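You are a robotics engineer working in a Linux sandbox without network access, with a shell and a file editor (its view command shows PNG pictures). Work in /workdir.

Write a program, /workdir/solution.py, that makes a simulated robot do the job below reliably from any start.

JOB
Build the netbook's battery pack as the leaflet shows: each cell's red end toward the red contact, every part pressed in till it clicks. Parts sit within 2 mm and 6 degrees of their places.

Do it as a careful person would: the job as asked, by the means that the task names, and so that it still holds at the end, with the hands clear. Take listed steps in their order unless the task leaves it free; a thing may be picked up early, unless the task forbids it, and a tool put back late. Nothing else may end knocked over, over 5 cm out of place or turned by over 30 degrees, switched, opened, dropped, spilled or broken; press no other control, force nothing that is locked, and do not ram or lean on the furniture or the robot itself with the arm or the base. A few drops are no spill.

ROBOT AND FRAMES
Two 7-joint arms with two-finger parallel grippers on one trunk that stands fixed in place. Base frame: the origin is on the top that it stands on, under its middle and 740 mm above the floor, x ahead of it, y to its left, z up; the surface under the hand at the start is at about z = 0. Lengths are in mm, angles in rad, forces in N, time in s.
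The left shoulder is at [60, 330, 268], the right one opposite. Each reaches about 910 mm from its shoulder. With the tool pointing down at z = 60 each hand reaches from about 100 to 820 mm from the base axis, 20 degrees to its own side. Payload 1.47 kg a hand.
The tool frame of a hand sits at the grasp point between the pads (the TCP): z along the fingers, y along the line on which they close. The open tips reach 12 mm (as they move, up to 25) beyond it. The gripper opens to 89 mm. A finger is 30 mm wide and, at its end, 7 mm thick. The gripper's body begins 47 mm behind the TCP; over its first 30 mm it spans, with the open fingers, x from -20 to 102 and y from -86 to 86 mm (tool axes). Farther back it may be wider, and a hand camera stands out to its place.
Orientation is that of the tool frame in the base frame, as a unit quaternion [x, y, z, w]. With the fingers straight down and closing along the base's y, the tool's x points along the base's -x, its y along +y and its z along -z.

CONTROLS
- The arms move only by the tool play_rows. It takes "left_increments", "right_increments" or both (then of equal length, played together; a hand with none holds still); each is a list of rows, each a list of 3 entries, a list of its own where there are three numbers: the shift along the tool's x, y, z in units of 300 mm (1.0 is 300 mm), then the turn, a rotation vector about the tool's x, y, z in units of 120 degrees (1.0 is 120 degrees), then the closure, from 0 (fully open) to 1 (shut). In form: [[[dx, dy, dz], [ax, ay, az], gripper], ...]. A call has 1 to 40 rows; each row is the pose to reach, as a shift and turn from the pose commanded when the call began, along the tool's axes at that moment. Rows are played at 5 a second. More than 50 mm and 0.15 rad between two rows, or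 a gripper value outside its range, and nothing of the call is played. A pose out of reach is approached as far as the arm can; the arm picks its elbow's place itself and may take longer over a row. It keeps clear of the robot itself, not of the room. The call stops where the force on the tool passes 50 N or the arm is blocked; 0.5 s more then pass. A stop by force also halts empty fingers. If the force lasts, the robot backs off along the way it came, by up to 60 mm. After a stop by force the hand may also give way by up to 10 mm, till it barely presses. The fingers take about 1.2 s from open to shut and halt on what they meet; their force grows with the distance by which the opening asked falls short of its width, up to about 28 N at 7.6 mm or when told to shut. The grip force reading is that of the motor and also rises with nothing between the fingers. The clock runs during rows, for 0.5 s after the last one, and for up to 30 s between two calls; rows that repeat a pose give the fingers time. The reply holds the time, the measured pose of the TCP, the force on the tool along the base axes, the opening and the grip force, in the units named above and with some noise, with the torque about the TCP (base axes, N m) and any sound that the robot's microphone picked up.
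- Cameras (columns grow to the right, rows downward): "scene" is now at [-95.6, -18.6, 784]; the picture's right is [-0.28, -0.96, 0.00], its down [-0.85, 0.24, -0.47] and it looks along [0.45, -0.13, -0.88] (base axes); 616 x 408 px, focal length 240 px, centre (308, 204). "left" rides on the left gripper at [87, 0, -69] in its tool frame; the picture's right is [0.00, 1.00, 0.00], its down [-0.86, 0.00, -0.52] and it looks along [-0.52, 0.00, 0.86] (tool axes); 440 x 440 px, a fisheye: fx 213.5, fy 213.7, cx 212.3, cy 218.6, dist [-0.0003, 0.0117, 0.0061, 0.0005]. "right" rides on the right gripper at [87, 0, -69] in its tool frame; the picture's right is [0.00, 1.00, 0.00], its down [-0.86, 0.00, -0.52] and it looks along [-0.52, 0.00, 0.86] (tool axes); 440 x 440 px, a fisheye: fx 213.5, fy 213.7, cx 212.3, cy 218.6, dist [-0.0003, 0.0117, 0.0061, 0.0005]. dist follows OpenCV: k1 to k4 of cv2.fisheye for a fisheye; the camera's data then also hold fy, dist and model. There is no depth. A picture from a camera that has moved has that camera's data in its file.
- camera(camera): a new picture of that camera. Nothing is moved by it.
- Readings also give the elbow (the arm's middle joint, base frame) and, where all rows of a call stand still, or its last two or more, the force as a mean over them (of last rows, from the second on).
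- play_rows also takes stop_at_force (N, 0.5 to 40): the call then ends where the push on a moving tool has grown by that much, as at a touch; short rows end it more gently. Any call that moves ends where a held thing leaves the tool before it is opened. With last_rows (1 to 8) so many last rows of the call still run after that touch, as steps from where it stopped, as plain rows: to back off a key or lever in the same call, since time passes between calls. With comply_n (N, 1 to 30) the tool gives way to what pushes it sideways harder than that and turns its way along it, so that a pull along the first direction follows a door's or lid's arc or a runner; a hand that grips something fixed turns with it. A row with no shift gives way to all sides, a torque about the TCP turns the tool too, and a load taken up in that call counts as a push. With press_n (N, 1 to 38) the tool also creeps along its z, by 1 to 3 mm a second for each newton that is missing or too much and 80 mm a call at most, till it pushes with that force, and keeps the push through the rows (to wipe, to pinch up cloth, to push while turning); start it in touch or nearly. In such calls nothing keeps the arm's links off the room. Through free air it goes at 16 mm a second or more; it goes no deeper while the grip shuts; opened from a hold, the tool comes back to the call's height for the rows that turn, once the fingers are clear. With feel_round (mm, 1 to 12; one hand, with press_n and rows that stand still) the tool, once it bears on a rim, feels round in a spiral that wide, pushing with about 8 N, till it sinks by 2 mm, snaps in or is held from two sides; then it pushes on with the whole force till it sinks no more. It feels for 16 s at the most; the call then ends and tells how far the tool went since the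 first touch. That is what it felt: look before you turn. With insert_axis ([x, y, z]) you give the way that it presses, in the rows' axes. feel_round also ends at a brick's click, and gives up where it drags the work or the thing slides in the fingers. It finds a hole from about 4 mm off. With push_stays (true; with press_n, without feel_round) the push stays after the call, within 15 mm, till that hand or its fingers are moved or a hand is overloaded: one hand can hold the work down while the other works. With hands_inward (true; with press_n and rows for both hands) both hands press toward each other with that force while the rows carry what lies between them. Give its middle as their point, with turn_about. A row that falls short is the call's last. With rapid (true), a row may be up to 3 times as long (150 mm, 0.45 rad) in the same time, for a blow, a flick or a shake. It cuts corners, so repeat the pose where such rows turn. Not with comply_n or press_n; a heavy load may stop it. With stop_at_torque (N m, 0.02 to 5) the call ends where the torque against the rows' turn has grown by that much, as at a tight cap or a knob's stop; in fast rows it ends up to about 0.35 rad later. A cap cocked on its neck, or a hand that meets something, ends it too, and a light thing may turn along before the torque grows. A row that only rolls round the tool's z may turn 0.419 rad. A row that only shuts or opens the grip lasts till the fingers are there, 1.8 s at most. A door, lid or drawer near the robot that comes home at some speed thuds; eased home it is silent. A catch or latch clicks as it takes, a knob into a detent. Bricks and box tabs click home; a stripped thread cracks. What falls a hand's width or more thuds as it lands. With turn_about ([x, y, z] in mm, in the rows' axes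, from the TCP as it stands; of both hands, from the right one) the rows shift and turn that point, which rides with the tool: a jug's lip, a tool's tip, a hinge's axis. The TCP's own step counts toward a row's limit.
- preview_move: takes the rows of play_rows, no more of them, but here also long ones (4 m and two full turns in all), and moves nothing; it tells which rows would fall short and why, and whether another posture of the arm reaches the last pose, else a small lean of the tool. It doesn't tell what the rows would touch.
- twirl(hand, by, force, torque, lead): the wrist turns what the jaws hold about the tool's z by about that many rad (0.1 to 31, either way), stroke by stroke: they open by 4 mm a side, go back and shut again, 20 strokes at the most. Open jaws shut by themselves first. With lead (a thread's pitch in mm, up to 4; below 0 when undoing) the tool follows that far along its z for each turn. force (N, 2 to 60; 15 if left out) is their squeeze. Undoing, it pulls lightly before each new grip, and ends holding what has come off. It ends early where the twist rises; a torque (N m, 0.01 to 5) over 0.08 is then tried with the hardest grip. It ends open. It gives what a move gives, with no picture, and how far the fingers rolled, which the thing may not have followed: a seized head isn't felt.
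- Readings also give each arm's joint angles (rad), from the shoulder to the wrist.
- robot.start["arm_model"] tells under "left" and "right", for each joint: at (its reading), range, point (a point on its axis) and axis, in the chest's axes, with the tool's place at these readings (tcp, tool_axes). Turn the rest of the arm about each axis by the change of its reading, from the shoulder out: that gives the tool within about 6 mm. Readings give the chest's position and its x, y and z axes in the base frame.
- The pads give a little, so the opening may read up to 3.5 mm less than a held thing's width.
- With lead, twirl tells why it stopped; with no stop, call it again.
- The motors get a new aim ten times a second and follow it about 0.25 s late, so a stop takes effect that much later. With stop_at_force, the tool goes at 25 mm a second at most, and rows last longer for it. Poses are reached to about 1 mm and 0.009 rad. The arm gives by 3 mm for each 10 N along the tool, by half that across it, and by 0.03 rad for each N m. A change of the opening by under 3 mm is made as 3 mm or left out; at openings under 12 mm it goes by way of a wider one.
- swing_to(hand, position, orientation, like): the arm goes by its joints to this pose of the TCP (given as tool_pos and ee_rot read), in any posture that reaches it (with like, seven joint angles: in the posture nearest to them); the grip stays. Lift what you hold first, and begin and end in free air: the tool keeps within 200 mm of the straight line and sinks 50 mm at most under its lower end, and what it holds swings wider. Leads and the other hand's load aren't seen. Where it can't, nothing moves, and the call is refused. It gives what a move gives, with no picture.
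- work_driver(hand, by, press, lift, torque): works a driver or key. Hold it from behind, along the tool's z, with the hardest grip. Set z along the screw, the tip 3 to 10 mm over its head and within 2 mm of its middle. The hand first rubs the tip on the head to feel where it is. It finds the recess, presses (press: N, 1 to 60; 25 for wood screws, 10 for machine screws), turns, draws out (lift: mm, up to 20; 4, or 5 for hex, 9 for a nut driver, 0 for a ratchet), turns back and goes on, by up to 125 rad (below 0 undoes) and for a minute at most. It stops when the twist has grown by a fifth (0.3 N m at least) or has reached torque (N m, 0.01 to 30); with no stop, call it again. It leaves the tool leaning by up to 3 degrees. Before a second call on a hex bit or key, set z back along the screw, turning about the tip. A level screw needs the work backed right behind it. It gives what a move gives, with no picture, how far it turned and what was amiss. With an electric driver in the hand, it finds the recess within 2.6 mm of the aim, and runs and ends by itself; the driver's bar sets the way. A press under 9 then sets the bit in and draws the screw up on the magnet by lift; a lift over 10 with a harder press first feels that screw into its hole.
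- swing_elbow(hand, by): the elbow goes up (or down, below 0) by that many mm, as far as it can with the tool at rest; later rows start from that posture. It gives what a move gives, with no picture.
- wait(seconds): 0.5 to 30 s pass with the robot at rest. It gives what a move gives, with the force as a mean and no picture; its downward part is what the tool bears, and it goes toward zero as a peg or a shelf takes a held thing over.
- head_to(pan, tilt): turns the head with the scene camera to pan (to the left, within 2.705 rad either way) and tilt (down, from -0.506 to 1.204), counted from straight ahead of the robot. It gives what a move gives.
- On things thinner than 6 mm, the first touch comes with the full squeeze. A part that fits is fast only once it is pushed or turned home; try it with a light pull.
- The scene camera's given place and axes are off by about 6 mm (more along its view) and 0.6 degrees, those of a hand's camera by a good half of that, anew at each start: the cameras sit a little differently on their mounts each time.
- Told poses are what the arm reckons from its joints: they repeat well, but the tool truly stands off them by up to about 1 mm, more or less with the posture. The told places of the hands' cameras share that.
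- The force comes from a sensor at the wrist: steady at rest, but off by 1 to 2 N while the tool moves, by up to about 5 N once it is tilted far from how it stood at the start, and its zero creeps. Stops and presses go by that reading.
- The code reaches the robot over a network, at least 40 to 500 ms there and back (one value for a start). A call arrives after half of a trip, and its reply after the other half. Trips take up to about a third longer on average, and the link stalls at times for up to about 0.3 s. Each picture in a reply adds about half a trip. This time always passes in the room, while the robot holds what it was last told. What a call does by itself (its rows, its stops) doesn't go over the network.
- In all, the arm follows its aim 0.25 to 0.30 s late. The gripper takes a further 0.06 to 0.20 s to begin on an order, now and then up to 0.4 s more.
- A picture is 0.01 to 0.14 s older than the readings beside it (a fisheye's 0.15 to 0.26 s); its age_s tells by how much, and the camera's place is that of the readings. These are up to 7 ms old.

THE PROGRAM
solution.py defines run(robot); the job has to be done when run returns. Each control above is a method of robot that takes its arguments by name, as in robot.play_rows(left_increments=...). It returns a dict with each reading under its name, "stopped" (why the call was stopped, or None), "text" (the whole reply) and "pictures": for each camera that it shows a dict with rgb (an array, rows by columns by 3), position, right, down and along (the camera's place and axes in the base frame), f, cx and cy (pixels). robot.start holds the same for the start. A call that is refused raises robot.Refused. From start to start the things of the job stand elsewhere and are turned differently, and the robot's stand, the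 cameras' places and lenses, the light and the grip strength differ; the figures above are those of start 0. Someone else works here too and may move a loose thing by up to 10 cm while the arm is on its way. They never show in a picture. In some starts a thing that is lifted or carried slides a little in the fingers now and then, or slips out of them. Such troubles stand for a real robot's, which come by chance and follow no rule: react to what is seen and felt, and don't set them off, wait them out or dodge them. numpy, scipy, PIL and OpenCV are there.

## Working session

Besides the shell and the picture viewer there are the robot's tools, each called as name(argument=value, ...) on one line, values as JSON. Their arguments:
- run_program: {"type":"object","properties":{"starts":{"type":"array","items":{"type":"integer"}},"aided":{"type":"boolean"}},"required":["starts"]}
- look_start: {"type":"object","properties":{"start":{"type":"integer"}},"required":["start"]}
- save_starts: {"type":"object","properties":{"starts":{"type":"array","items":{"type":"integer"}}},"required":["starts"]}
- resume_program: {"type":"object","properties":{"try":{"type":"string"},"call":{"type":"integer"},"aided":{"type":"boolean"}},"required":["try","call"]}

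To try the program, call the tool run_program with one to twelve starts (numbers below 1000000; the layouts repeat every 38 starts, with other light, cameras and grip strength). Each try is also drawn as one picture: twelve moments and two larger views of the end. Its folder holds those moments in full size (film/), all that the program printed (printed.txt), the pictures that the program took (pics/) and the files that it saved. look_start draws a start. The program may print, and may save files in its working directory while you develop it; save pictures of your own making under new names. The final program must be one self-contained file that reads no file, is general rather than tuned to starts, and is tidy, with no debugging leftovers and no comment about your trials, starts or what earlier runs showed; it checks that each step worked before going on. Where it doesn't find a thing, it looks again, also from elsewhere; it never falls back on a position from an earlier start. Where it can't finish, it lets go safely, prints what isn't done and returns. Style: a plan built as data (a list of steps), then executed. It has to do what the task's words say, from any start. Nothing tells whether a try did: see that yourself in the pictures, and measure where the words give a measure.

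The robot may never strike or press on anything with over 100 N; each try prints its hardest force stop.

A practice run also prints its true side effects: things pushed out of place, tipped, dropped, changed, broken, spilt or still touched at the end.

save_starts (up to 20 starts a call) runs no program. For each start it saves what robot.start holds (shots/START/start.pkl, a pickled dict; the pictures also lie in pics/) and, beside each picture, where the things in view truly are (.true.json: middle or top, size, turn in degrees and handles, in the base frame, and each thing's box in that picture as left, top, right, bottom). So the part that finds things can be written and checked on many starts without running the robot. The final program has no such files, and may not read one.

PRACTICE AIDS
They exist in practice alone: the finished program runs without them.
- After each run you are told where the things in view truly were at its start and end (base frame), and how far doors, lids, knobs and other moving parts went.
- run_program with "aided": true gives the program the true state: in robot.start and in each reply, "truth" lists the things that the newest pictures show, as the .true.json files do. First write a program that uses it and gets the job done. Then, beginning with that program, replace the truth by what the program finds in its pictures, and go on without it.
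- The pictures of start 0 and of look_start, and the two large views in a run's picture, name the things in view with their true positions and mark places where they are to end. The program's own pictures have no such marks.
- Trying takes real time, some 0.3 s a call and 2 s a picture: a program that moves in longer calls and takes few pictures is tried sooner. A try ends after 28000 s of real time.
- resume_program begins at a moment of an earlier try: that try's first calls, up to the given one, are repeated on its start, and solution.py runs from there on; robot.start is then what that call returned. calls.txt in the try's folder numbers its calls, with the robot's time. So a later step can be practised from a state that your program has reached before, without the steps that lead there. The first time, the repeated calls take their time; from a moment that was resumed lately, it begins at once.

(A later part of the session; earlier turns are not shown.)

View /workdir/pics/a.png

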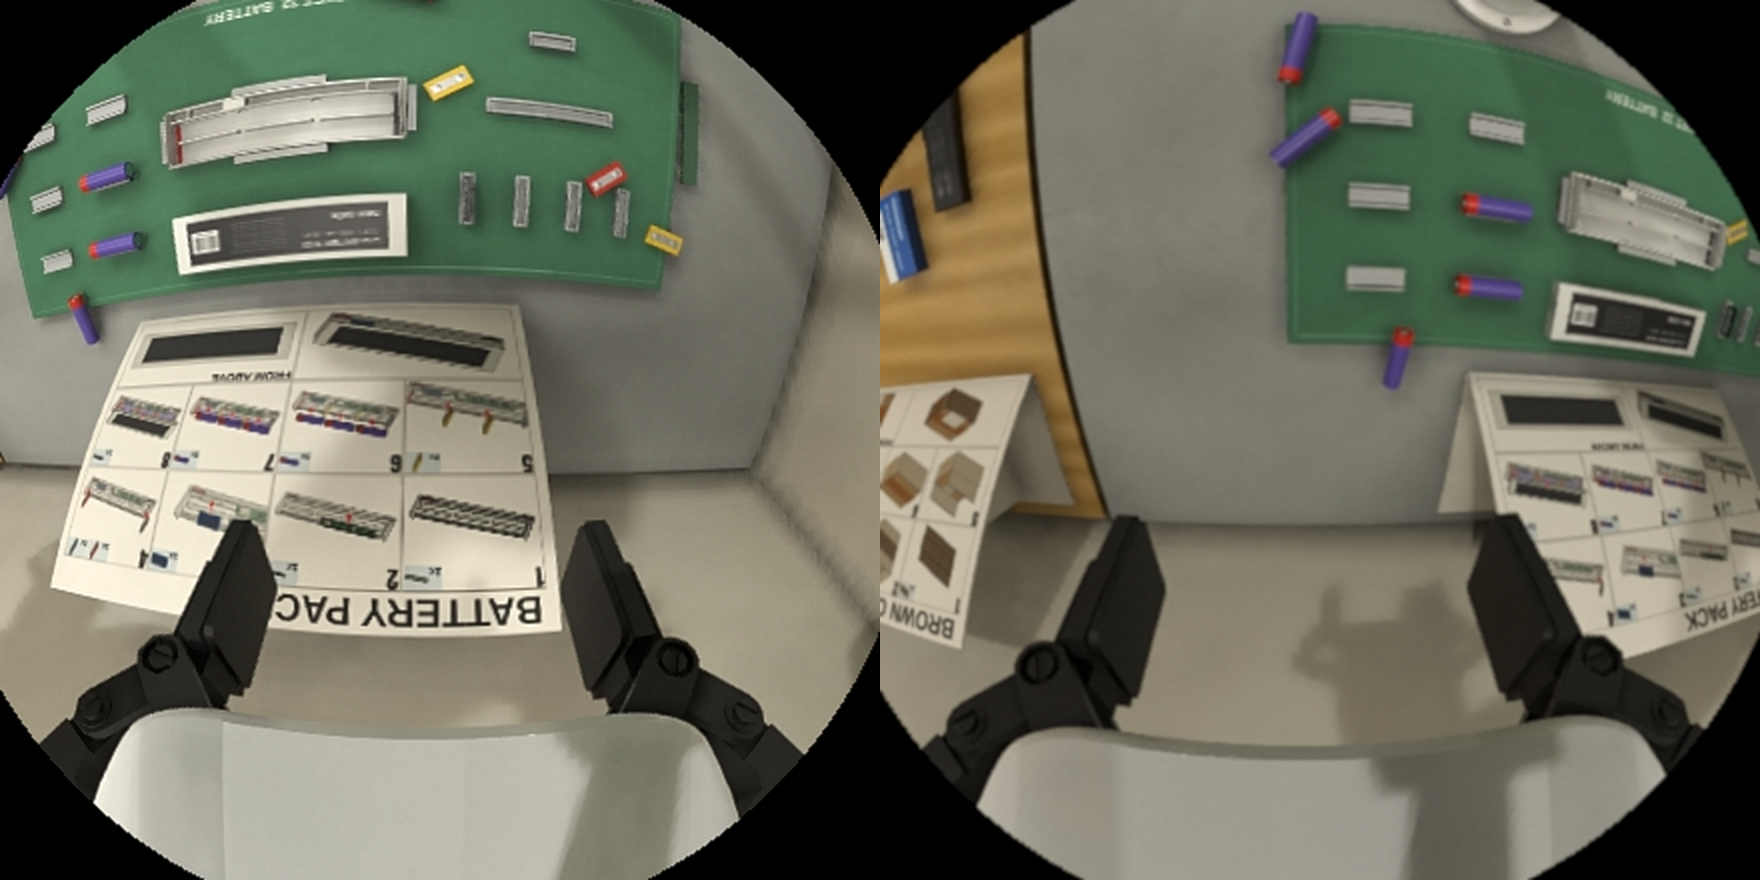

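View /workdir/pics/b.png

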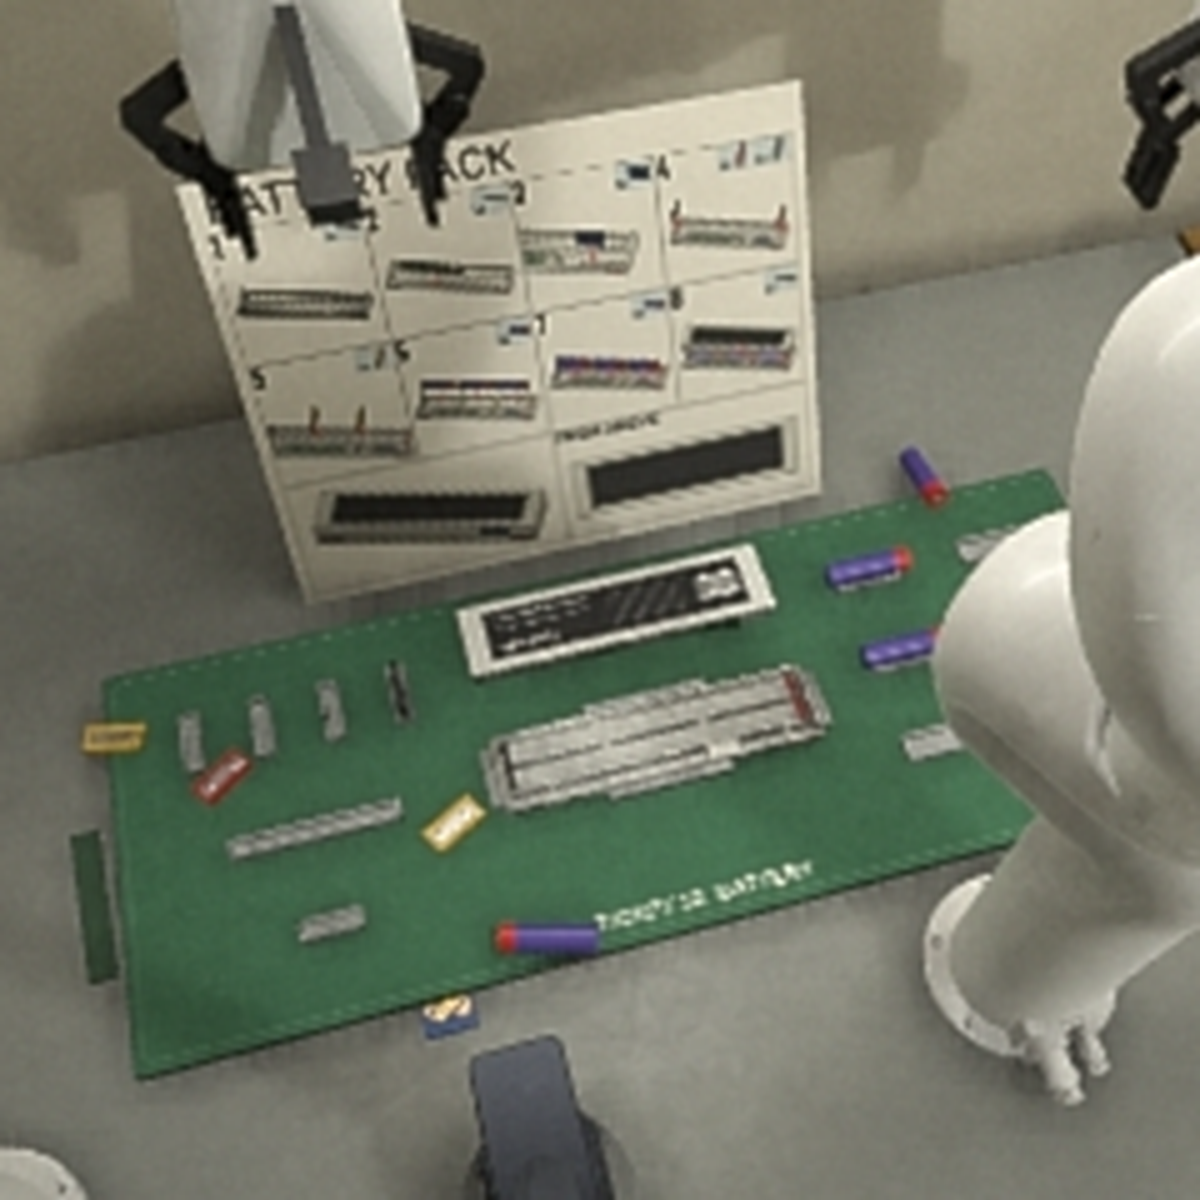

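```bash
cd /workdir; cat > lib0.py <<'E'
import numpy as np, pickle, os
from scipy.spatial.transform import Rotation as Rot
def rotv(v): return Rot.from_rotvec(v).as_matrix()
def Rz(a): return rotv([0,0,a])
def Ry(a): return rotv([0,a,0])
def Rx(a): return rotv([a,0,0])
DOWN=np.diag([-1.,1,-1])
D=np.radians
class Hand:
    def __init__(s,robot,name):
        s.r=robot; s.n=name; s.g=1-robot.start[name+'_width']/89; s.g=float(np.clip(s.g,0,1)); s.take(robot.start); s.sync()
    def take(s,rep):
        s.rep=rep; n=s.n
        s.mp=np.array(rep[n+'_tool_pos'],float); s.mR=Rot.from_quat(rep[n+'_ee_rot']).as_matrix()
        s.f=np.array(rep[n+'_ft_force']); s.w=rep[n+'_width']; s.q=np.array(rep[n+'_joint angles'])
    def sync(s): s.p=s.mp.copy(); s.R=s.mR.copy()
    def rows(s,poses,**kw):
        rows=[]
        for p,R,g in poses:
            rows.append([list(s.R.T@(p-s.p)/300),list(Rot.from_matrix(s.R.T@R).as_rotvec()/D(120)),float(g)])
        rep=s.r.play_rows(**{s.n+'_increments':rows},**kw)
        s.take(rep); s.g=poses[-1][2]
        if rep['stopped']: s.sync(); print('STOP',rep['stopped'])
        else: s.p=np.array(poses[-1][0],float); s.R=poses[-1][1]
        return rep
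    def go(s,p=None,R=None,g=None,step=40,ang=0.13,hold=0,**kw):
        p=s.p if p is None else np.array(p,float); R=s.R if R is None else R; g=s.g if g is None else g
        rv=Rot.from_matrix(R@s.R.T).as_rotvec()
        n=int(max(1,np.ceil(np.linalg.norm(p-s.p)/step),np.ceil(np.linalg.norm(rv)/ang)))
        P=[(s.p+(p-s.p)*k/n,rotv(rv*k/n)@s.R,g) for k in range(1,n+1)]+[(p,R,g)]*hold
        while P:
            m=40
            for i in range(min(40,len(P))):
                if np.linalg.norm(Rot.from_matrix(s.R.T@P[i][1]).as_rotvec())>D(115) or np.abs(P[i][0]-s.p).max()>280 or np.linalg.norm(P[i][0]-s.p)>290: m=i;break
            rep=s.rows(P[:m],**kw); P=P[m:]
            if rep['stopped']: break
        return rep
    def cam_to(s,c,R,**kw):
        return s.go(np.array(c)-R@np.array([87,0,-69.]),R,**kw)
    def pic(s,tag=None):
        rep=s.r.camera(camera=s.n); s.take(rep) if s.n+'_tool_pos' in rep else None
        pic=rep['pictures'][s.n]
        if tag:
            pickle.dump(dict(pic=pic,p=s.mp,R=s.mR,w=s.w,truth=rep.get('truth')),open(f'{tag}.pkl','wb'))
        return pic
E
cat > solution.py <<'E'
import sys; sys.path.insert(0,'/workdir')
from lib0 import *
def run(robot):
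    print(os.getcwd())
    L=Hand(robot,'left'); Rr=Hand(robot,'right')
    print(robot.start.get('truth'))
    # start 1: leaflet centre (614,29)
    rep=L.go([359,250,316]); print(rep['text']); print(rep.keys(), rep['pictures'].keys())
    rep=Rr.go([350,-400,300])
    R=Ry(-D(39))@DOWN
    n=np.array([-0.94,0,0.342]); up=np.array([.342,0,.94])
    base=np.array([614-96.5,29,0])
    k=0
    for h,ys in ((215,(155,52,-52,-155)),(140,(-155,-52,52,155)),(55,(105,-105))):
        for y in ys:
            c=base+up*(h+25)+np.array([0,y,0])+n*140
            rep=L.cam_to(c,R,hold=1)
            print(k,L.p.round(1),L.mp,L.q)
            L.pic(f'leaf{k}'); k+=1
    rep=robot.camera(camera='left'); print(rep['text'],rep.keys())
E
```

```text
(no output)
```

run_program(starts=[1], aided=true)

```text
start 1: the program ran to its end; ended at 30 s after 23 calls; force stops 0; side effects: none; picture: runs/004_start1/film.png
truly, at the start (base frame, mm): black contact middle [482.0, 209.0, 15.0], turned 8.0 degrees; link contact middle [430.0, 202.0, 15.0], turned 74.0 degrees; link contact middle [348.0, 360.0, 15.0], turned 52.0 degrees; red contact middle [455.0, 377.0, 15.0], turned 49.0 degrees; lithium cell middle [400.0, -201.0, 21.0], turned 109.0 degrees; lithium cell middle [451.0, -364.0, 21.0], turned 119.0 degrees; lithium cell middle [466.0, -189.0, 21.0], turned 108.0 degrees; lithium cell middle [294.0, -324.0, 21.0], turned -112.0 degrees; lithium cell middle [137.0, -42.0, 9.0], turned -30.0 degrees; lithium cell middle [236.0, -309.0, 21.0], turned -78.0 degrees; protection board middle [325.0, 250.0, 25.0], turned -90.0 degrees; blade connector middle [269.0, -32.0, 15.0], turned 64.0 degrees; battery lid middle [440.0, 5.0, 19.0], turned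 -90.0 degrees; battery shell middle [330.0, 5.0, 23.0], turned -90.0 degrees; green work board middle [340.0, 5.0, 10.0], turned -90.0 degrees; battery leaflet middle [614.0, 29.0, 133.0], turned -89.0 degrees
truly, at the end (base frame, mm): black contact middle [482.0, 209.0, 15.0], turned 8.0 degrees; link contact middle [430.0, 202.0, 15.0], turned 74.0 degrees; link contact middle [348.0, 360.0, 15.0], turned 52.0 degrees; red contact middle [455.0, 377.0, 15.0], turned 49.0 degrees; lithium cell middle [400.0, -201.0, 21.0], turned 109.0 degrees; lithium cell middle [451.0, -364.0, 21.0], turned 119.0 degrees; lithium cell middle [466.0, -189.0, 21.0], turned 108.0 degrees; lithium cell middle [294.0, -324.0, 21.0], turned -112.0 degrees; lithium cell middle [137.0, -42.0, 9.0], turned -30.0 degrees; lithium cell middle [236.0, -309.0, 21.0], turned -78.0 degrees; protection board middle [325.0, 250.0, 25.0], turned -90.0 degrees; blade connector middle [269.0, -32.0, 15.0], turned 64.0 degrees; battery lid middle [440.0, 5.0, 19.0], turned -90.0 degrees; battery leaflet middle [614.0, 29.0, 133.0], turned -89.0 degrees; green work board middle [340.0, 5.0, 10.0], turned -90.0 degrees; battery shell middle [330.0, 5.0, 23.0], turned -90.0 degrees
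.0, 5.0, 10.0], 'size': [760.0, 300.0, 20.0], 'yaw': -90.0, 'tilt': 0, 'foot_top_z': [0.0, 20.0]}, {'name': 'battery leaflet', 'centre': [614.0, 29.0, 133.0], 'size': [420.0, 193.0, 265.0], 'yaw': -89.0, 'tilt': 0, 'foot_top_z': [0.0, 265.0]}]
time_s: 1.4
left_tool_pos: [358.6, 250.4, 315.4]
left_ee_rot: [0.0, 1.0, -0.002, 0.0]
left_ft_force: [0.0, 0.1, -0.1]
left_wrist_torque: [-0.01, -0.01, 0.0]
left_width: 88.9
left_grip_force: 0.1
left_joint angles: [0.963, -0.693, -0.503, 2.304, -0.312, 1.47, -2.546]
left_elbow: [-6.0, 469.0, 522.9]
right_tool_pos: [425.0, -183.0, 299.3]
right_ee_rot: [0.0, 1.0, 0.0, 0.0]
right_ft_force: [0.0, 0.2, 0.0]
right_wrist_torque: [-0.02, 0.0, 0.0]
right_width: 88.9
right_grip_force: 0.1
right_joint angles: [1.422, -0.482, -0.85, 2.119, -0.363, 1.368, -2.433]
right_elbow: [84.0, -440.1, 544.1]
left joints allow a turn about the tool's z of: [1.571, -6.283]
chest position: [-0.1, 0.1, 268.0]
chest axes: [[1.0, 0.0, 0.0], [0.0, 1.0, 0.0], [0.0, 0.0, 1.0]]
head pan, tilt: [-0.033, 1.115]
dict_keys(['stopped', 'text', 'time_s', 'left_tool_pos', 'left_ee_rot', 'left_ft_force', 'left_wrist_torque', 'left_width', 'left_grip_force', 'left_joint angles', 'left_elbow', 'right_tool_pos', 'right_ee_rot', 'right_ft_force', 'right_wrist_torque', 'right_width', 'right_grip_force', 'right_joint angles', 'right_elbow', "left joints allow a turn about the tool's z of", 'chest position', 'chest axes', 'head pan, tilt', 'truth', 'pictures']) dict_keys([])
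0 [579.  184.  274.6] [578.9 183.8 274.3] [ 0.881 -0.169 -0.581  2.313 -0.74   0.396 -2.262]
1 [579.   81.  274.6] [579.1  80.5 275.1] [ 0.949 -0.007 -0.447  2.145 -0.71   0.487 -2.094]
2 [579.  -23.  274.6] [578.5 -23.3 274.4] [ 1.084  0.201 -0.424  1.901 -0.613  0.597 -2.021]
3 [ 579.  -126.   274.6] [ 578.6 -126.4  274.6] [ 1.103  0.447 -0.332  1.553 -0.52   0.749 -1.997]
4 [ 553.4 -126.   204.1] [ 553.2 -125.9  204. ] [ 1.15   0.464 -0.353  1.719 -0.632  0.611 -1.819]
5 [553.4 -23.  204.1] [553.1 -22.6 203.9] [ 1.14   0.239 -0.471  2.046 -0.771  0.457 -1.805]
6 [553.4  81.  204.1] [552.8  81.3 204.4] [ 1.04   0.04  -0.552  2.279 -0.946  0.349 -1.822]
7 [553.4 184.  204.1] [553.4 183.4 204.1] [ 0.901 -0.106 -0.648  2.435 -1.058  0.239 -1.939]
8 [524.3 134.  124.2] [524.4 133.9 124.3] [ 0.913  0.106 -0.564  2.402 -1.538  0.171 -1.295]
9 [524.3 -76.  124.2] [523.7 -76.4 123.9] [ 1.105  0.428 -0.333  1.983 -0.942  0.435 -1.504]
taken dict_keys(['stopped', 'text', 'taken', 'truth', 'pictures'])
```

```bash
cd /workdir; ls -R runs/004_start1 | head -80; cat runs/004_start1/calls.txt | head; head -c 600 runs/004_start1/printed.txt
cat > vis0.py <<'E'
import numpy as np, cv2, pickle
def project(pic,P):
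    P=np.asarray(P,float); d=P-np.array(pic['position'])
    x=d@np.array(pic['right']); y=d@np.array(pic['down']); z=d@np.array(pic['along'])
    if 'dist' in pic:
        r=np.hypot(x,y); th=np.arctan2(r,z); k=pic['dist']
        td=th*(1+k[0]*th**2+k[1]*th**4+k[2]*th**6+k[3]*th**8)
        s=td/np.maximum(r,1e-9)
        return np.stack([pic['f']*x*s+pic['cx'],pic['fy']*y*s+pic['cy']],-1)
    return np.stack([pic['f']*x/z+pic['cx'],pic['f']*y/z+pic['cy']],-1)
def rectify(pic,o,u,v,w,h,res,interp=cv2.INTER_CUBIC):
    "plane image centred on o; columns along u, rows along v"
    a=(np.arange(int(w/res))-int(w/res)/2+.5)*res; b=(np.arange(int(h/res))-int(h/res)/2+.5)*res
    P=np.array(o,float)+a[None,:,None]*np.array(u,float)+b[:,None,None]*np.array(v,float)
    m=project(pic,P).astype(np.float32)
    return cv2.remap(np.ascontiguousarray(pic['rgb']),m[...,0],m[...,1],interp)
def save(n,im): cv2.imwrite(n,np.ascontiguousarray(im[...,::-1]))
E
python3 - <<'E'
from vis0 import *
up=np.array([.342,0,.94]); base=np.array([614-96.5,29,0])
ims=[]
k=0
for h,ys in ((215,(155,52,-52,-155)),(140,(-155,-52,52,155)),(55,(105,-105))):
    for y in ys:
        d=pickle.load(open(f'runs/004_start1/leaf{k}.pkl','rb'))
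        ims.append(rectify(d['pic'],base+up*(h-5)+[0,y,0],[0,-1,0],-up,120 if k<8 else 240,100,0.15)); k+=1
save('pics/a.png',np.vstack([np.hstack(ims[:2]),np.hstack(ims[2:4])]))
save('pics/b.png',np.vstack([np.hstack([ims[7],ims[6]]),np.hstack([ims[5],ims[4]])]))
save('pics/c.png',np.vstack(ims[8:]))
E
```

```text
runs/004_start1:
calls.txt
film
film.png
leaf0.pkl
leaf1.pkl
leaf2.pkl
leaf3.pkl
leaf4.pkl
leaf5.pkl
leaf6.pkl
leaf7.pkl
leaf8.pkl
leaf9.pkl
pics
printed.txt
solution.py

runs/004_start1/film:
00_0s.png
01_7s.png
02_7s.png
03_12s.png
04_12s.png
05_19s.png
06_19s.png
07_24s.png
08_24s.png
09_29s.png
10_29s.png
11_30s.png

runs/004_start1/pics:
000_left.json
000_left.png
000_right.json
000_right.png
000_scene.json
000_scene.png
005_left.json
005_left.png
007_left.json
007_left.png
009_left.json
009_left.png
012_left.json
012_left.png
014_left.json
014_left.png
017_left.json
017_left.png
019_left.json
019_left.png
021_left.json
021_left.png
024_left.json
024_left.png
027_left.json
027_left.png
028_left.json
028_left.png
1 1.4 s play_rows
2 4.3 s play_rows
3 6.7 s play_rows
4 7.1 s camera
5 9.1 s play_rows
6 9.5 s camera
7 11.5 s play_rows
8 11.9 s camera
9 14.0 s play_rows
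10 14.4 s camera
/workdir/runs/004_start1
[{'name': 'black contact', 'centre': [482.0, 209.0, 15.0], 'size': [5.0, 41.0, 19.0], 'yaw': 8.0, 'tilt': 90, 'foot_top_z': [12.0, 17.0]}, {'name': 'link contact', 'centre': [430.0, 202.0, 15.0], 'size': [5.0, 41.0, 19.0], 'yaw': 74.0, 'tilt': 90, 'foot_top_z': [12.0, 17.0]}, {'name': 'link contact', 'centre': [348.0, 360.0, 15.0], 'size': [5.0, 41.0, 19.0], 'yaw': 52.0, 'tilt': 90, 'foot_top_z': [12.0, 17.0]}, {'name': 'red contact', 'centre': [455.0, 377.0, 15.0], 'size': [5.0, 41.0, 19.0], 'yaw': 49.0, 'tilt': 90, 'foot_top_z': [12.0, 17.0]}, {'name': 'lithium cell'
```

View /workdir/pics/a.png

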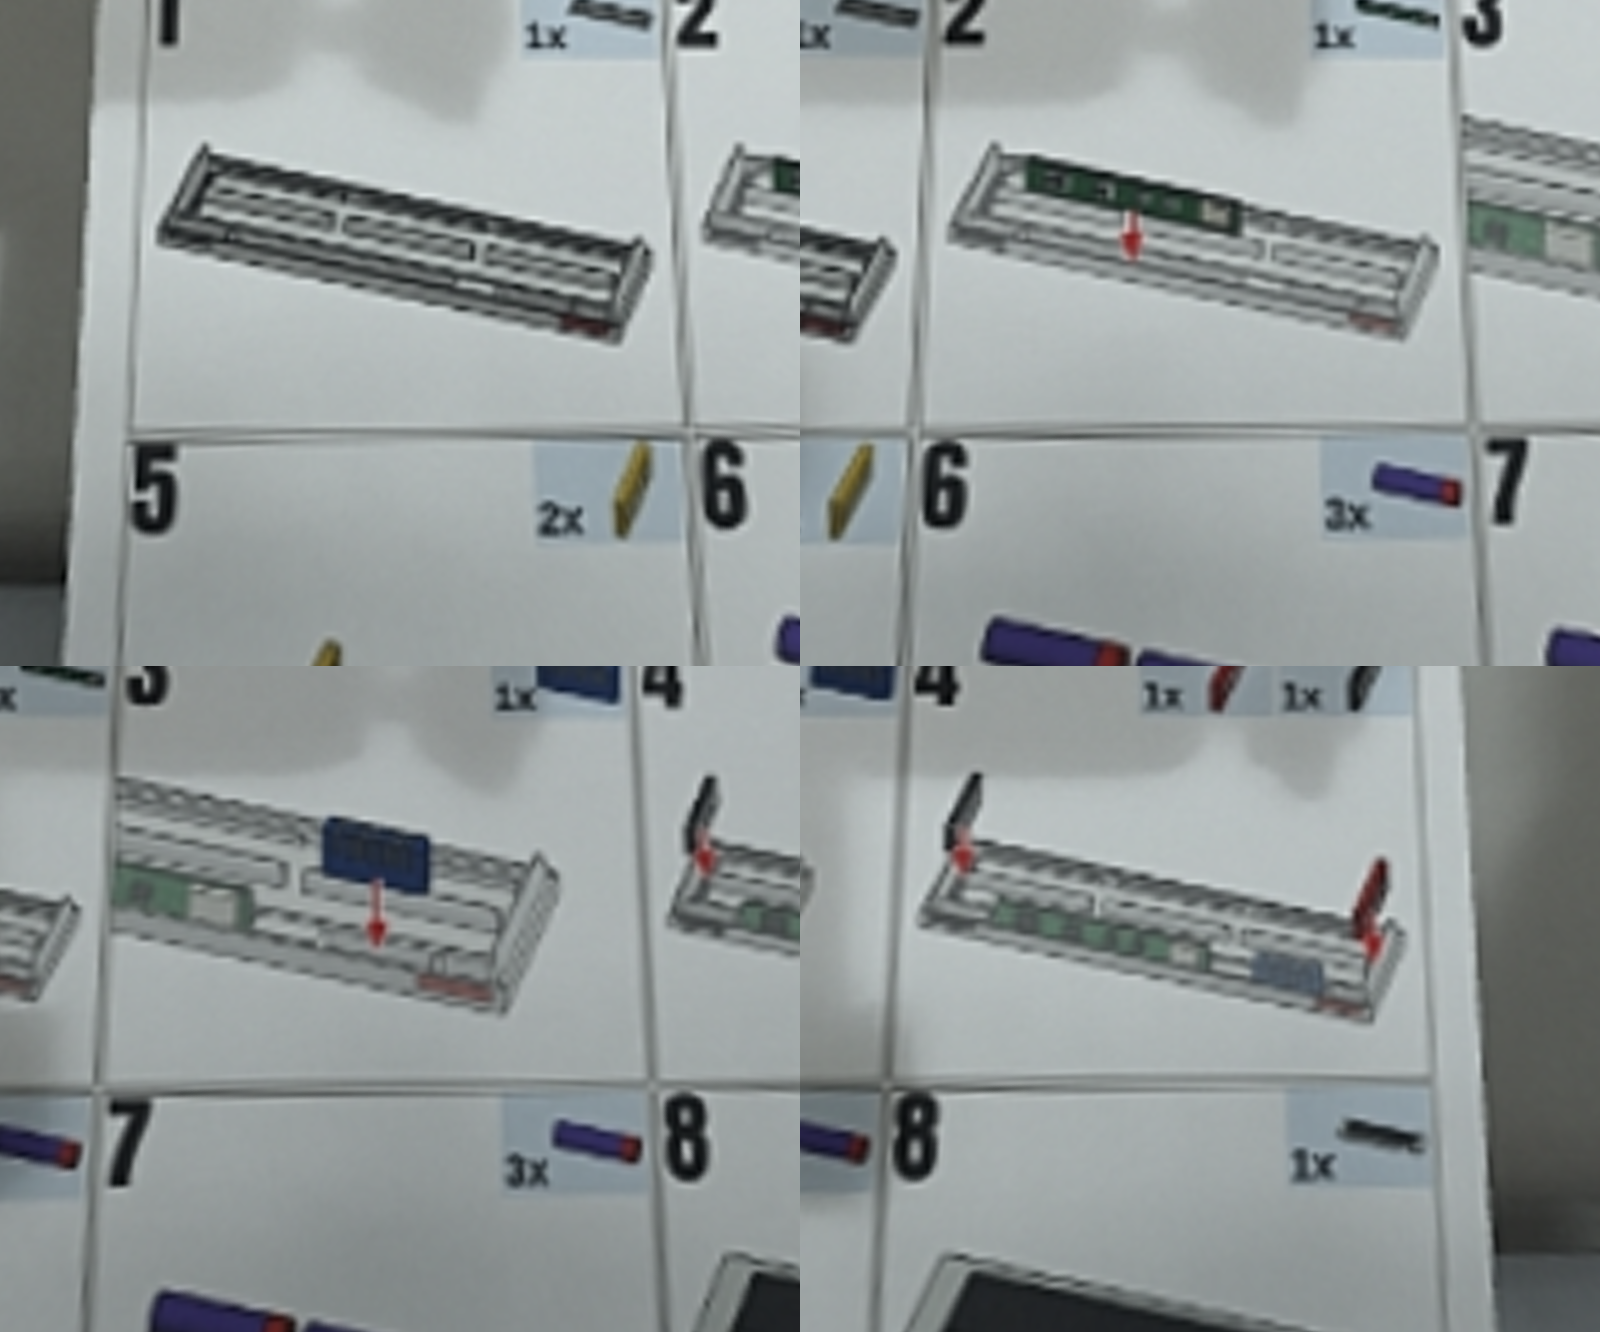

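View /workdir/pics/b.png

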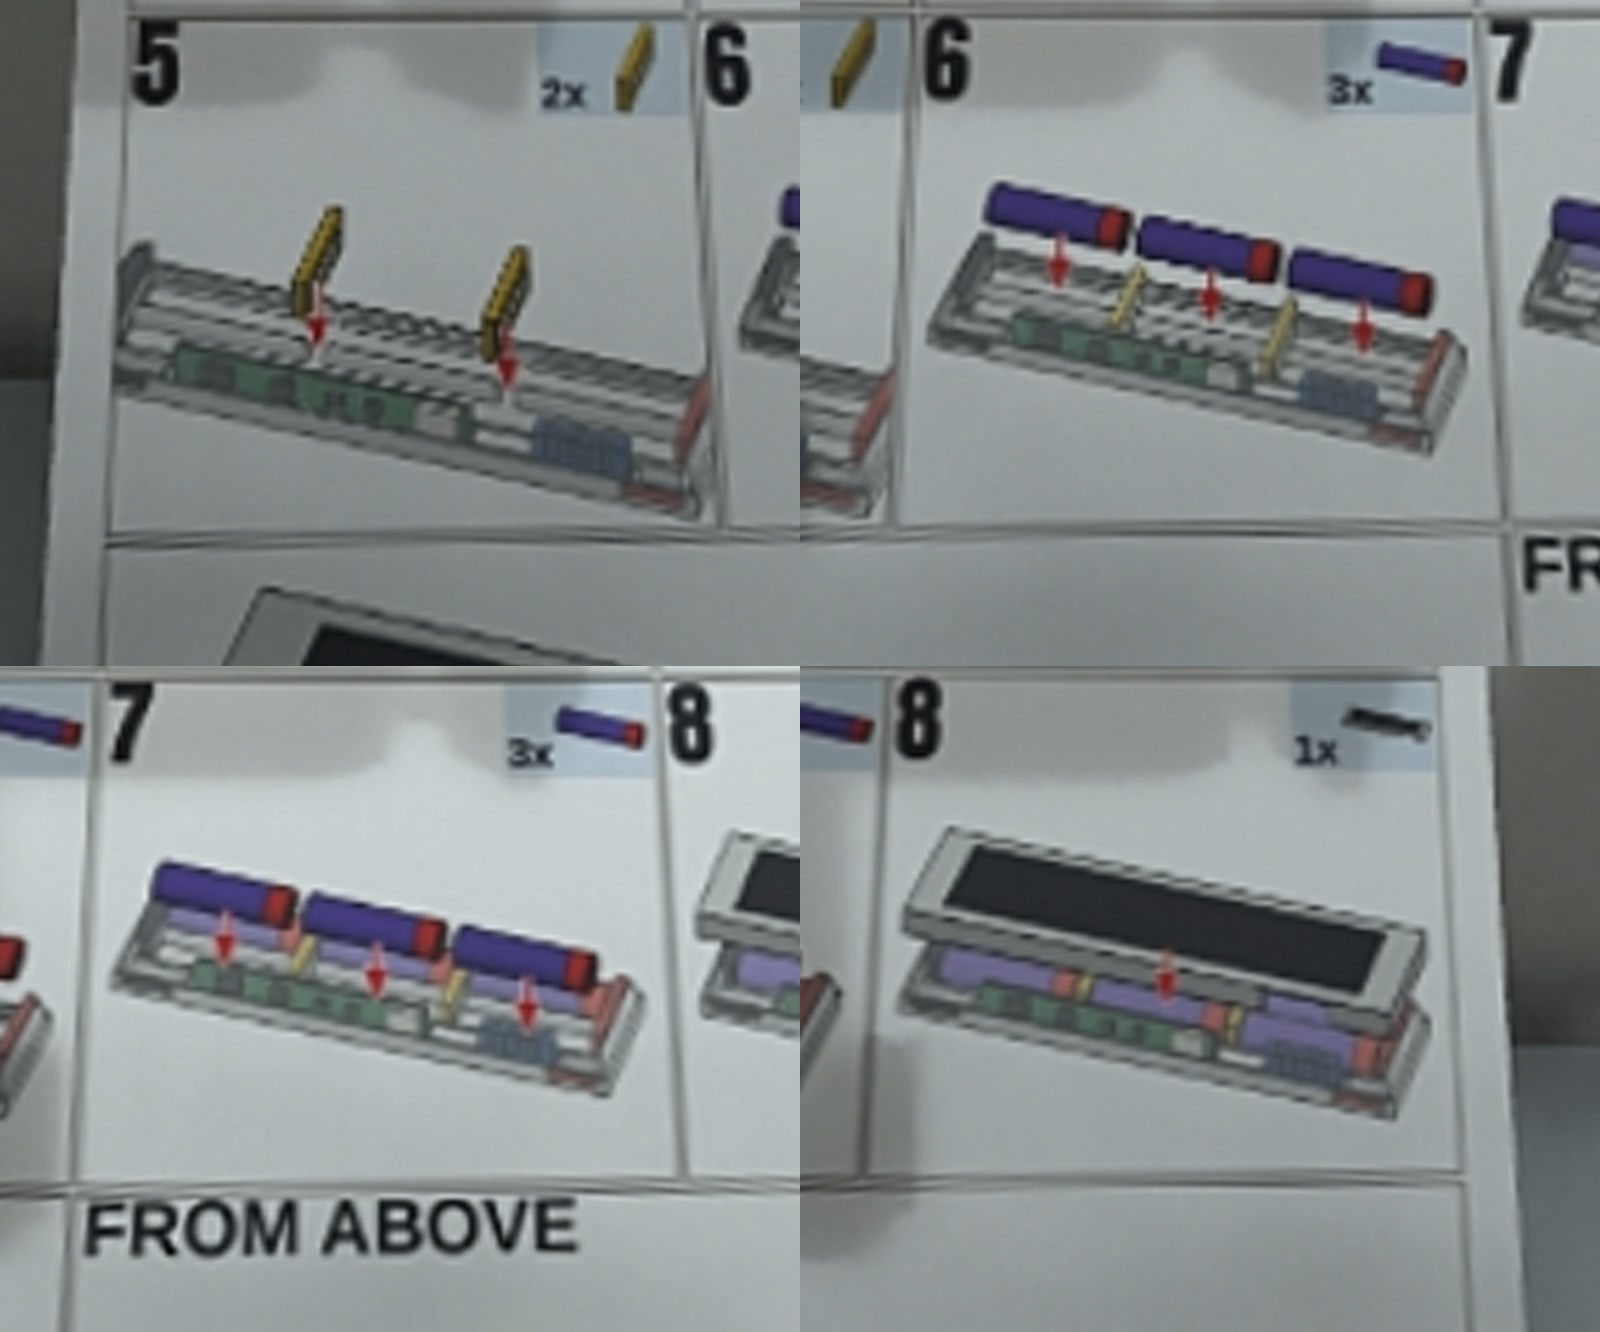

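View /workdir/pics/c.png

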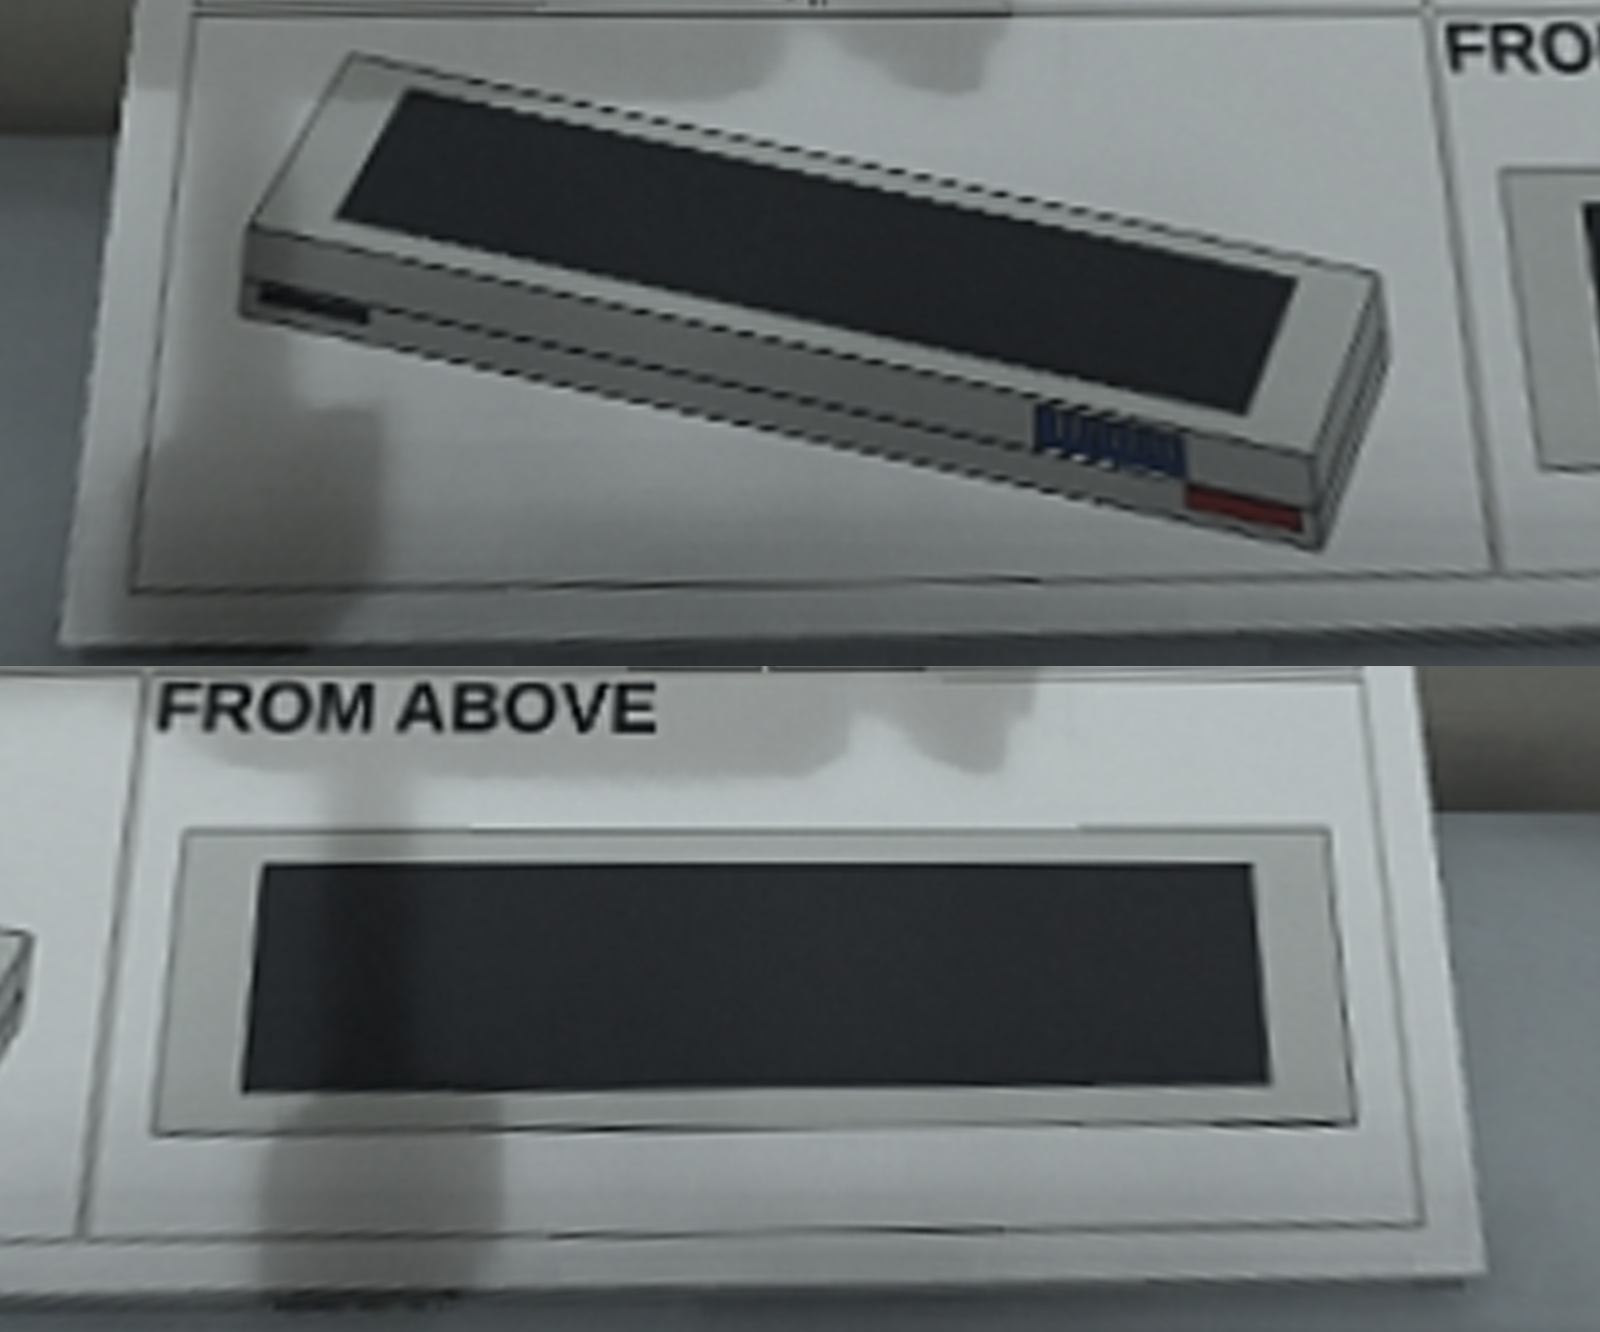

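```bash
cd /workdir; cat > solution.py <<'E'
import sys; sys.path.insert(0,'/workdir')
from lib0 import *
def run(robot):
    L=Hand(robot,'left'); Rr=Hand(robot,'right')
    rep=Rr.go([350,-400,300])
    L.go([400,100,200])
    # look straight down: pitch so that the camera axis is nearer the vertical
    R=DOWN
    k=0
    for c in ([300,90,130],[300,30,130],[300,-30,130],[300,-90,130],[260,-32,110],[250,5,200],[300,250,130],[400,202,110],[330,360,110],[425,377,110],[440,209,110],[230,180,110],[400,5,150]):
        L.cam_to(c,R,hold=1); L.pic(f'p{k}'); print(k,L.mp,L.q); k+=1
    L.go([350,100,200])
    # from the far side, looking back
    R=Rz(D(90))@DOWN
    for c in ([330,60,130],[330,-20,130],[330,-130,130],[325,200,130]):
        L.cam_to(c,R,hold=1); L.pic(f'p{k}'); print(k,L.mp,L.q); k+=1
    L.go([350,300,200],DOWN)
    Rr.go([350,-250,200])
    for c in ([370,-201,110],[270,-324,110],[270,-190,110]):
        Rr.cam_to(c,DOWN,hold=1); Rr.pic(f'p{k}'); print(k,Rr.mp,Rr.q); k+=1
    Rr.go([350,-400,300])
E
```

```text
(no output)
```

run_program(starts=[1], aided=true)

```text
start 1: the program ran to its end; ended at 75 s after 48 calls; force stops 0; side effects: none; picture: runs/005_start1/film.png
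truly, at the start (base frame, mm): black contact middle [482.0, 209.0, 15.0], turned 8.0 degrees; link contact middle [430.0, 202.0, 15.0], turned 74.0 degrees; link contact middle [348.0, 360.0, 15.0], turned 52.0 degrees; red contact middle [455.0, 377.0, 15.0], turned 49.0 degrees; lithium cell middle [400.0, -201.0, 21.0], turned 109.0 degrees; lithium cell middle [451.0, -364.0, 21.0], turned 119.0 degrees; lithium cell middle [466.0, -189.0, 21.0], turned 108.0 degrees; lithium cell middle [294.0, -324.0, 21.0], turned -112.0 degrees; lithium cell middle [137.0, -42.0, 9.0], turned -30.0 degrees; lithium cell middle [236.0, -309.0, 21.0], turned -78.0 degrees; protection board middle [325.0, 250.0, 25.0], turned -90.0 degrees; blade connector middle [269.0, -32.0, 15.0], turned 64.0 degrees; battery lid middle [440.0, 5.0, 19.0], turned -90.0 degrees; battery shell middle [330.0, 5.0, 23.0], turned -90.0 degrees; green work board middle [340.0, 5.0, 10.0], turned -90.0 degrees; battery leaflet middle [614.0, 29.0, 133.0], turned -89.0 degrees
truly, at the end (base frame, mm): black contact middle [482.0, 209.0, 15.0], turned 8.0 degrees; link contact middle [430.0, 202.0, 15.0], turned 74.0 degrees; link contact middle [348.0, 360.0, 15.0], turned 52.0 degrees; red contact middle [455.0, 377.0, 15.0], turned 49.0 degrees; lithium cell middle [394.0, -214.0, 21.0], turned 102.0 degrees; lithium cell middle [451.0, -364.0, 21.0], turned 119.0 degrees; lithium cell middle [455.0, -204.0, 21.0], turned 113.0 degrees; lithium cell middle [294.0, -324.0, 21.0], turned -112.0 degrees; lithium cell middle [137.0, -42.0, 9.0], turned -30.0 degrees; lithium cell middle [236.0, -309.0, 21.0], turned -78.0 degrees; protection board middle [307.0, 249.0, 15.0], turned -91.0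 degrees; blade connector middle [269.0, -32.0, 15.0], turned 64.0 degrees; battery lid middle [440.0, 5.0, 19.0], turned -90.0 degrees; battery shell middle [330.0, 4.0, 23.0], turned -90.0 degrees; green work board middle [340.0, 5.0, 10.0], turned -90.0 degrees
0 [387.3  90.2  61. ] [ 1.11   0.106 -0.471  2.478  0.089  0.571 -2.576]
1 [386.9  29.7  61. ] [ 1.194  0.22  -0.447  2.334  0.164  0.614 -2.52 ]
2 [386.9 -30.8  60.8] [ 1.208  0.335 -0.377  2.168  0.195  0.672 -2.447]
3 [386.7 -90.2  60.8] [ 1.248  0.461 -0.361  1.976  0.234  0.744 -2.393]
4 [346.6 -31.9  40.9] [ 1.269  0.314 -0.361  2.272  0.201  0.583 -2.386]
5 [337.1   5.6 130.3] [ 1.272e+00 -3.000e-03 -4.080e-01  2.349e+00 -2.000e-03  7.960e-01
 -2.276e+00]
6 [386.6 250.6  61. ] [ 1.007 -0.148 -0.803  2.717 -0.206  0.538 -2.754]
7 [487.3 201.7  41. ] [ 0.852  0.3   -0.546  2.327  0.286  0.576 -3.06 ]
8 [416.8 360.5  40.5] [-1.419  0.112  1.297  2.649 -0.237  0.475 -3.054]
9 [512.2 377.4  40.3] [-1.014  0.452  0.899  2.271 -0.588  0.665 -2.826]
10 [527.1 209.   40.8] [-0.606  0.536  0.876  2.159 -0.634  0.724 -2.443]
11 [316.9 179.9  40.5] [-1.607  0.295  2.012  2.833 -0.571  0.51  -2.208]
12 [487.3   5.3  80.6] [-1.709 -0.604  2.264  1.92   0.59   0.902 -2.885]
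13 [329.9 147.3  61.3] [-1.73   0.208  2.271  2.751 -0.304  0.546 -0.756]
14 [330.   66.3  61.4] [-1.484 -0.021  2.26   2.581  0.033  0.545 -0.824]
15 [329.5 -43.7  61. ] [-1.553 -0.302  2.501  2.267  0.3    0.648 -0.845]
16 [325.6 286.4  60.9] [-2.182  0.515  2.187  2.908 -0.7    0.672 -0.918]
STOP stopped in row 13 (left hand): the arm was blocked (forearm on something outside); the commanded pose is now the measured one
17 [ 457.7 -201.8   40.8] [ 2.327 -0.419 -2.054  2.403 -0.641  0.639 -2.368]
18 [ 357.5 -324.6   41.4] [ 1.134 -0.386 -1.267  2.817 -0.724  0.569 -2.611]
19 [ 358.1 -190.4   40.9] [ 1.627 -0.161 -1.253  2.745 -0.337  0.469 -2.461]
```

View /workdir/runs/005_start1/film.png

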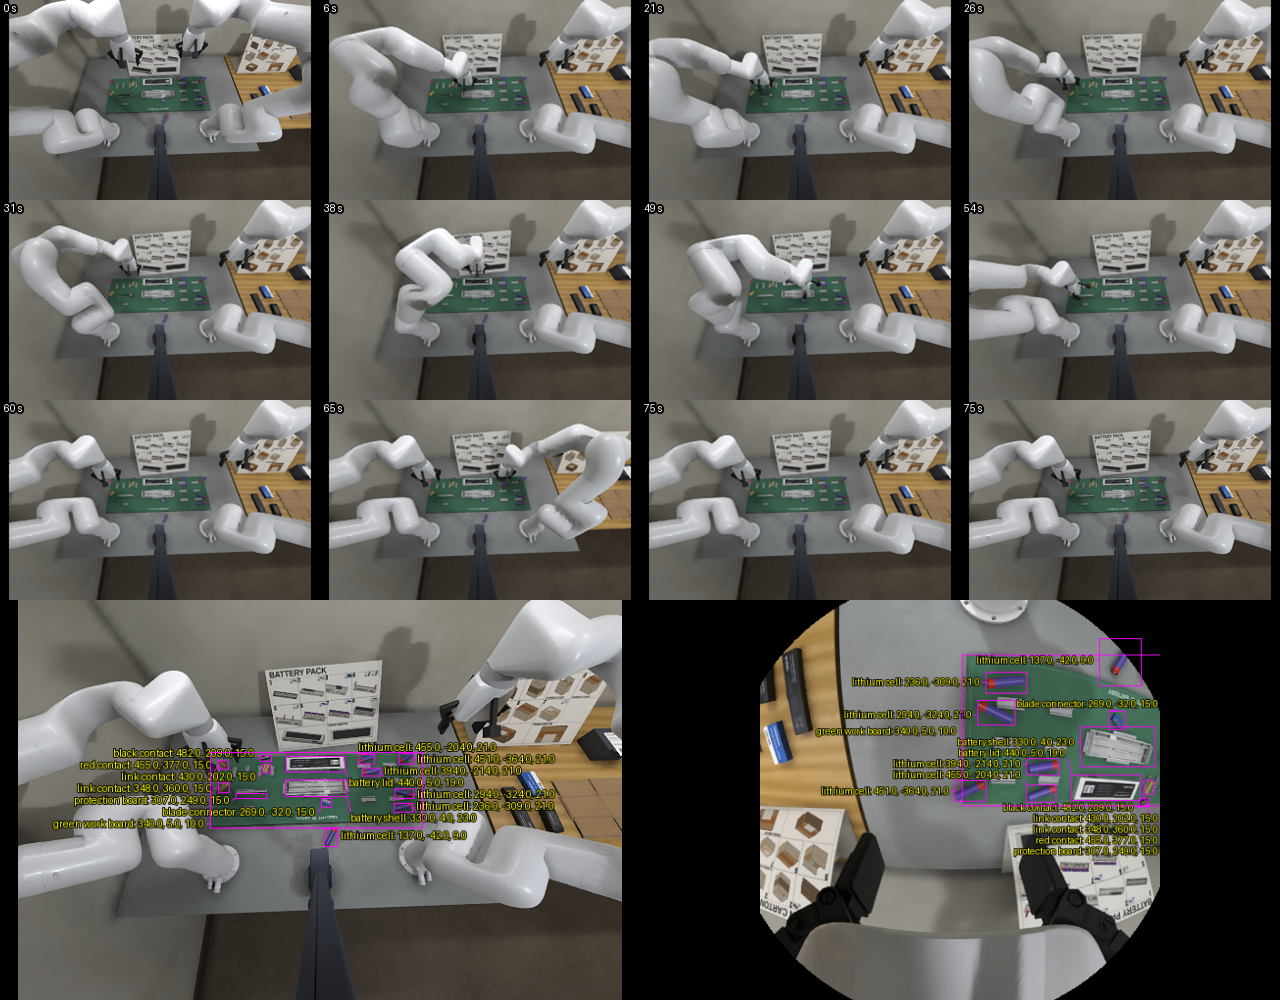

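```bash
cd /workdir; python3 - <<'E'
from vis0 import *
def ld(k): return pickle.load(open(f'runs/005_start1/p{k}.pkl','rb'))['pic']
ims=[cv2.resize(ld(k)['rgb'],None,fx=2,fy=2,interpolation=cv2.INTER_CUBIC)[:600] for k in (0,1,2,3)]
save('pics/a.png',np.vstack([np.hstack(ims[:2]),np.hstack(ims[2:4])]))
E
```

```text
(no output)
```

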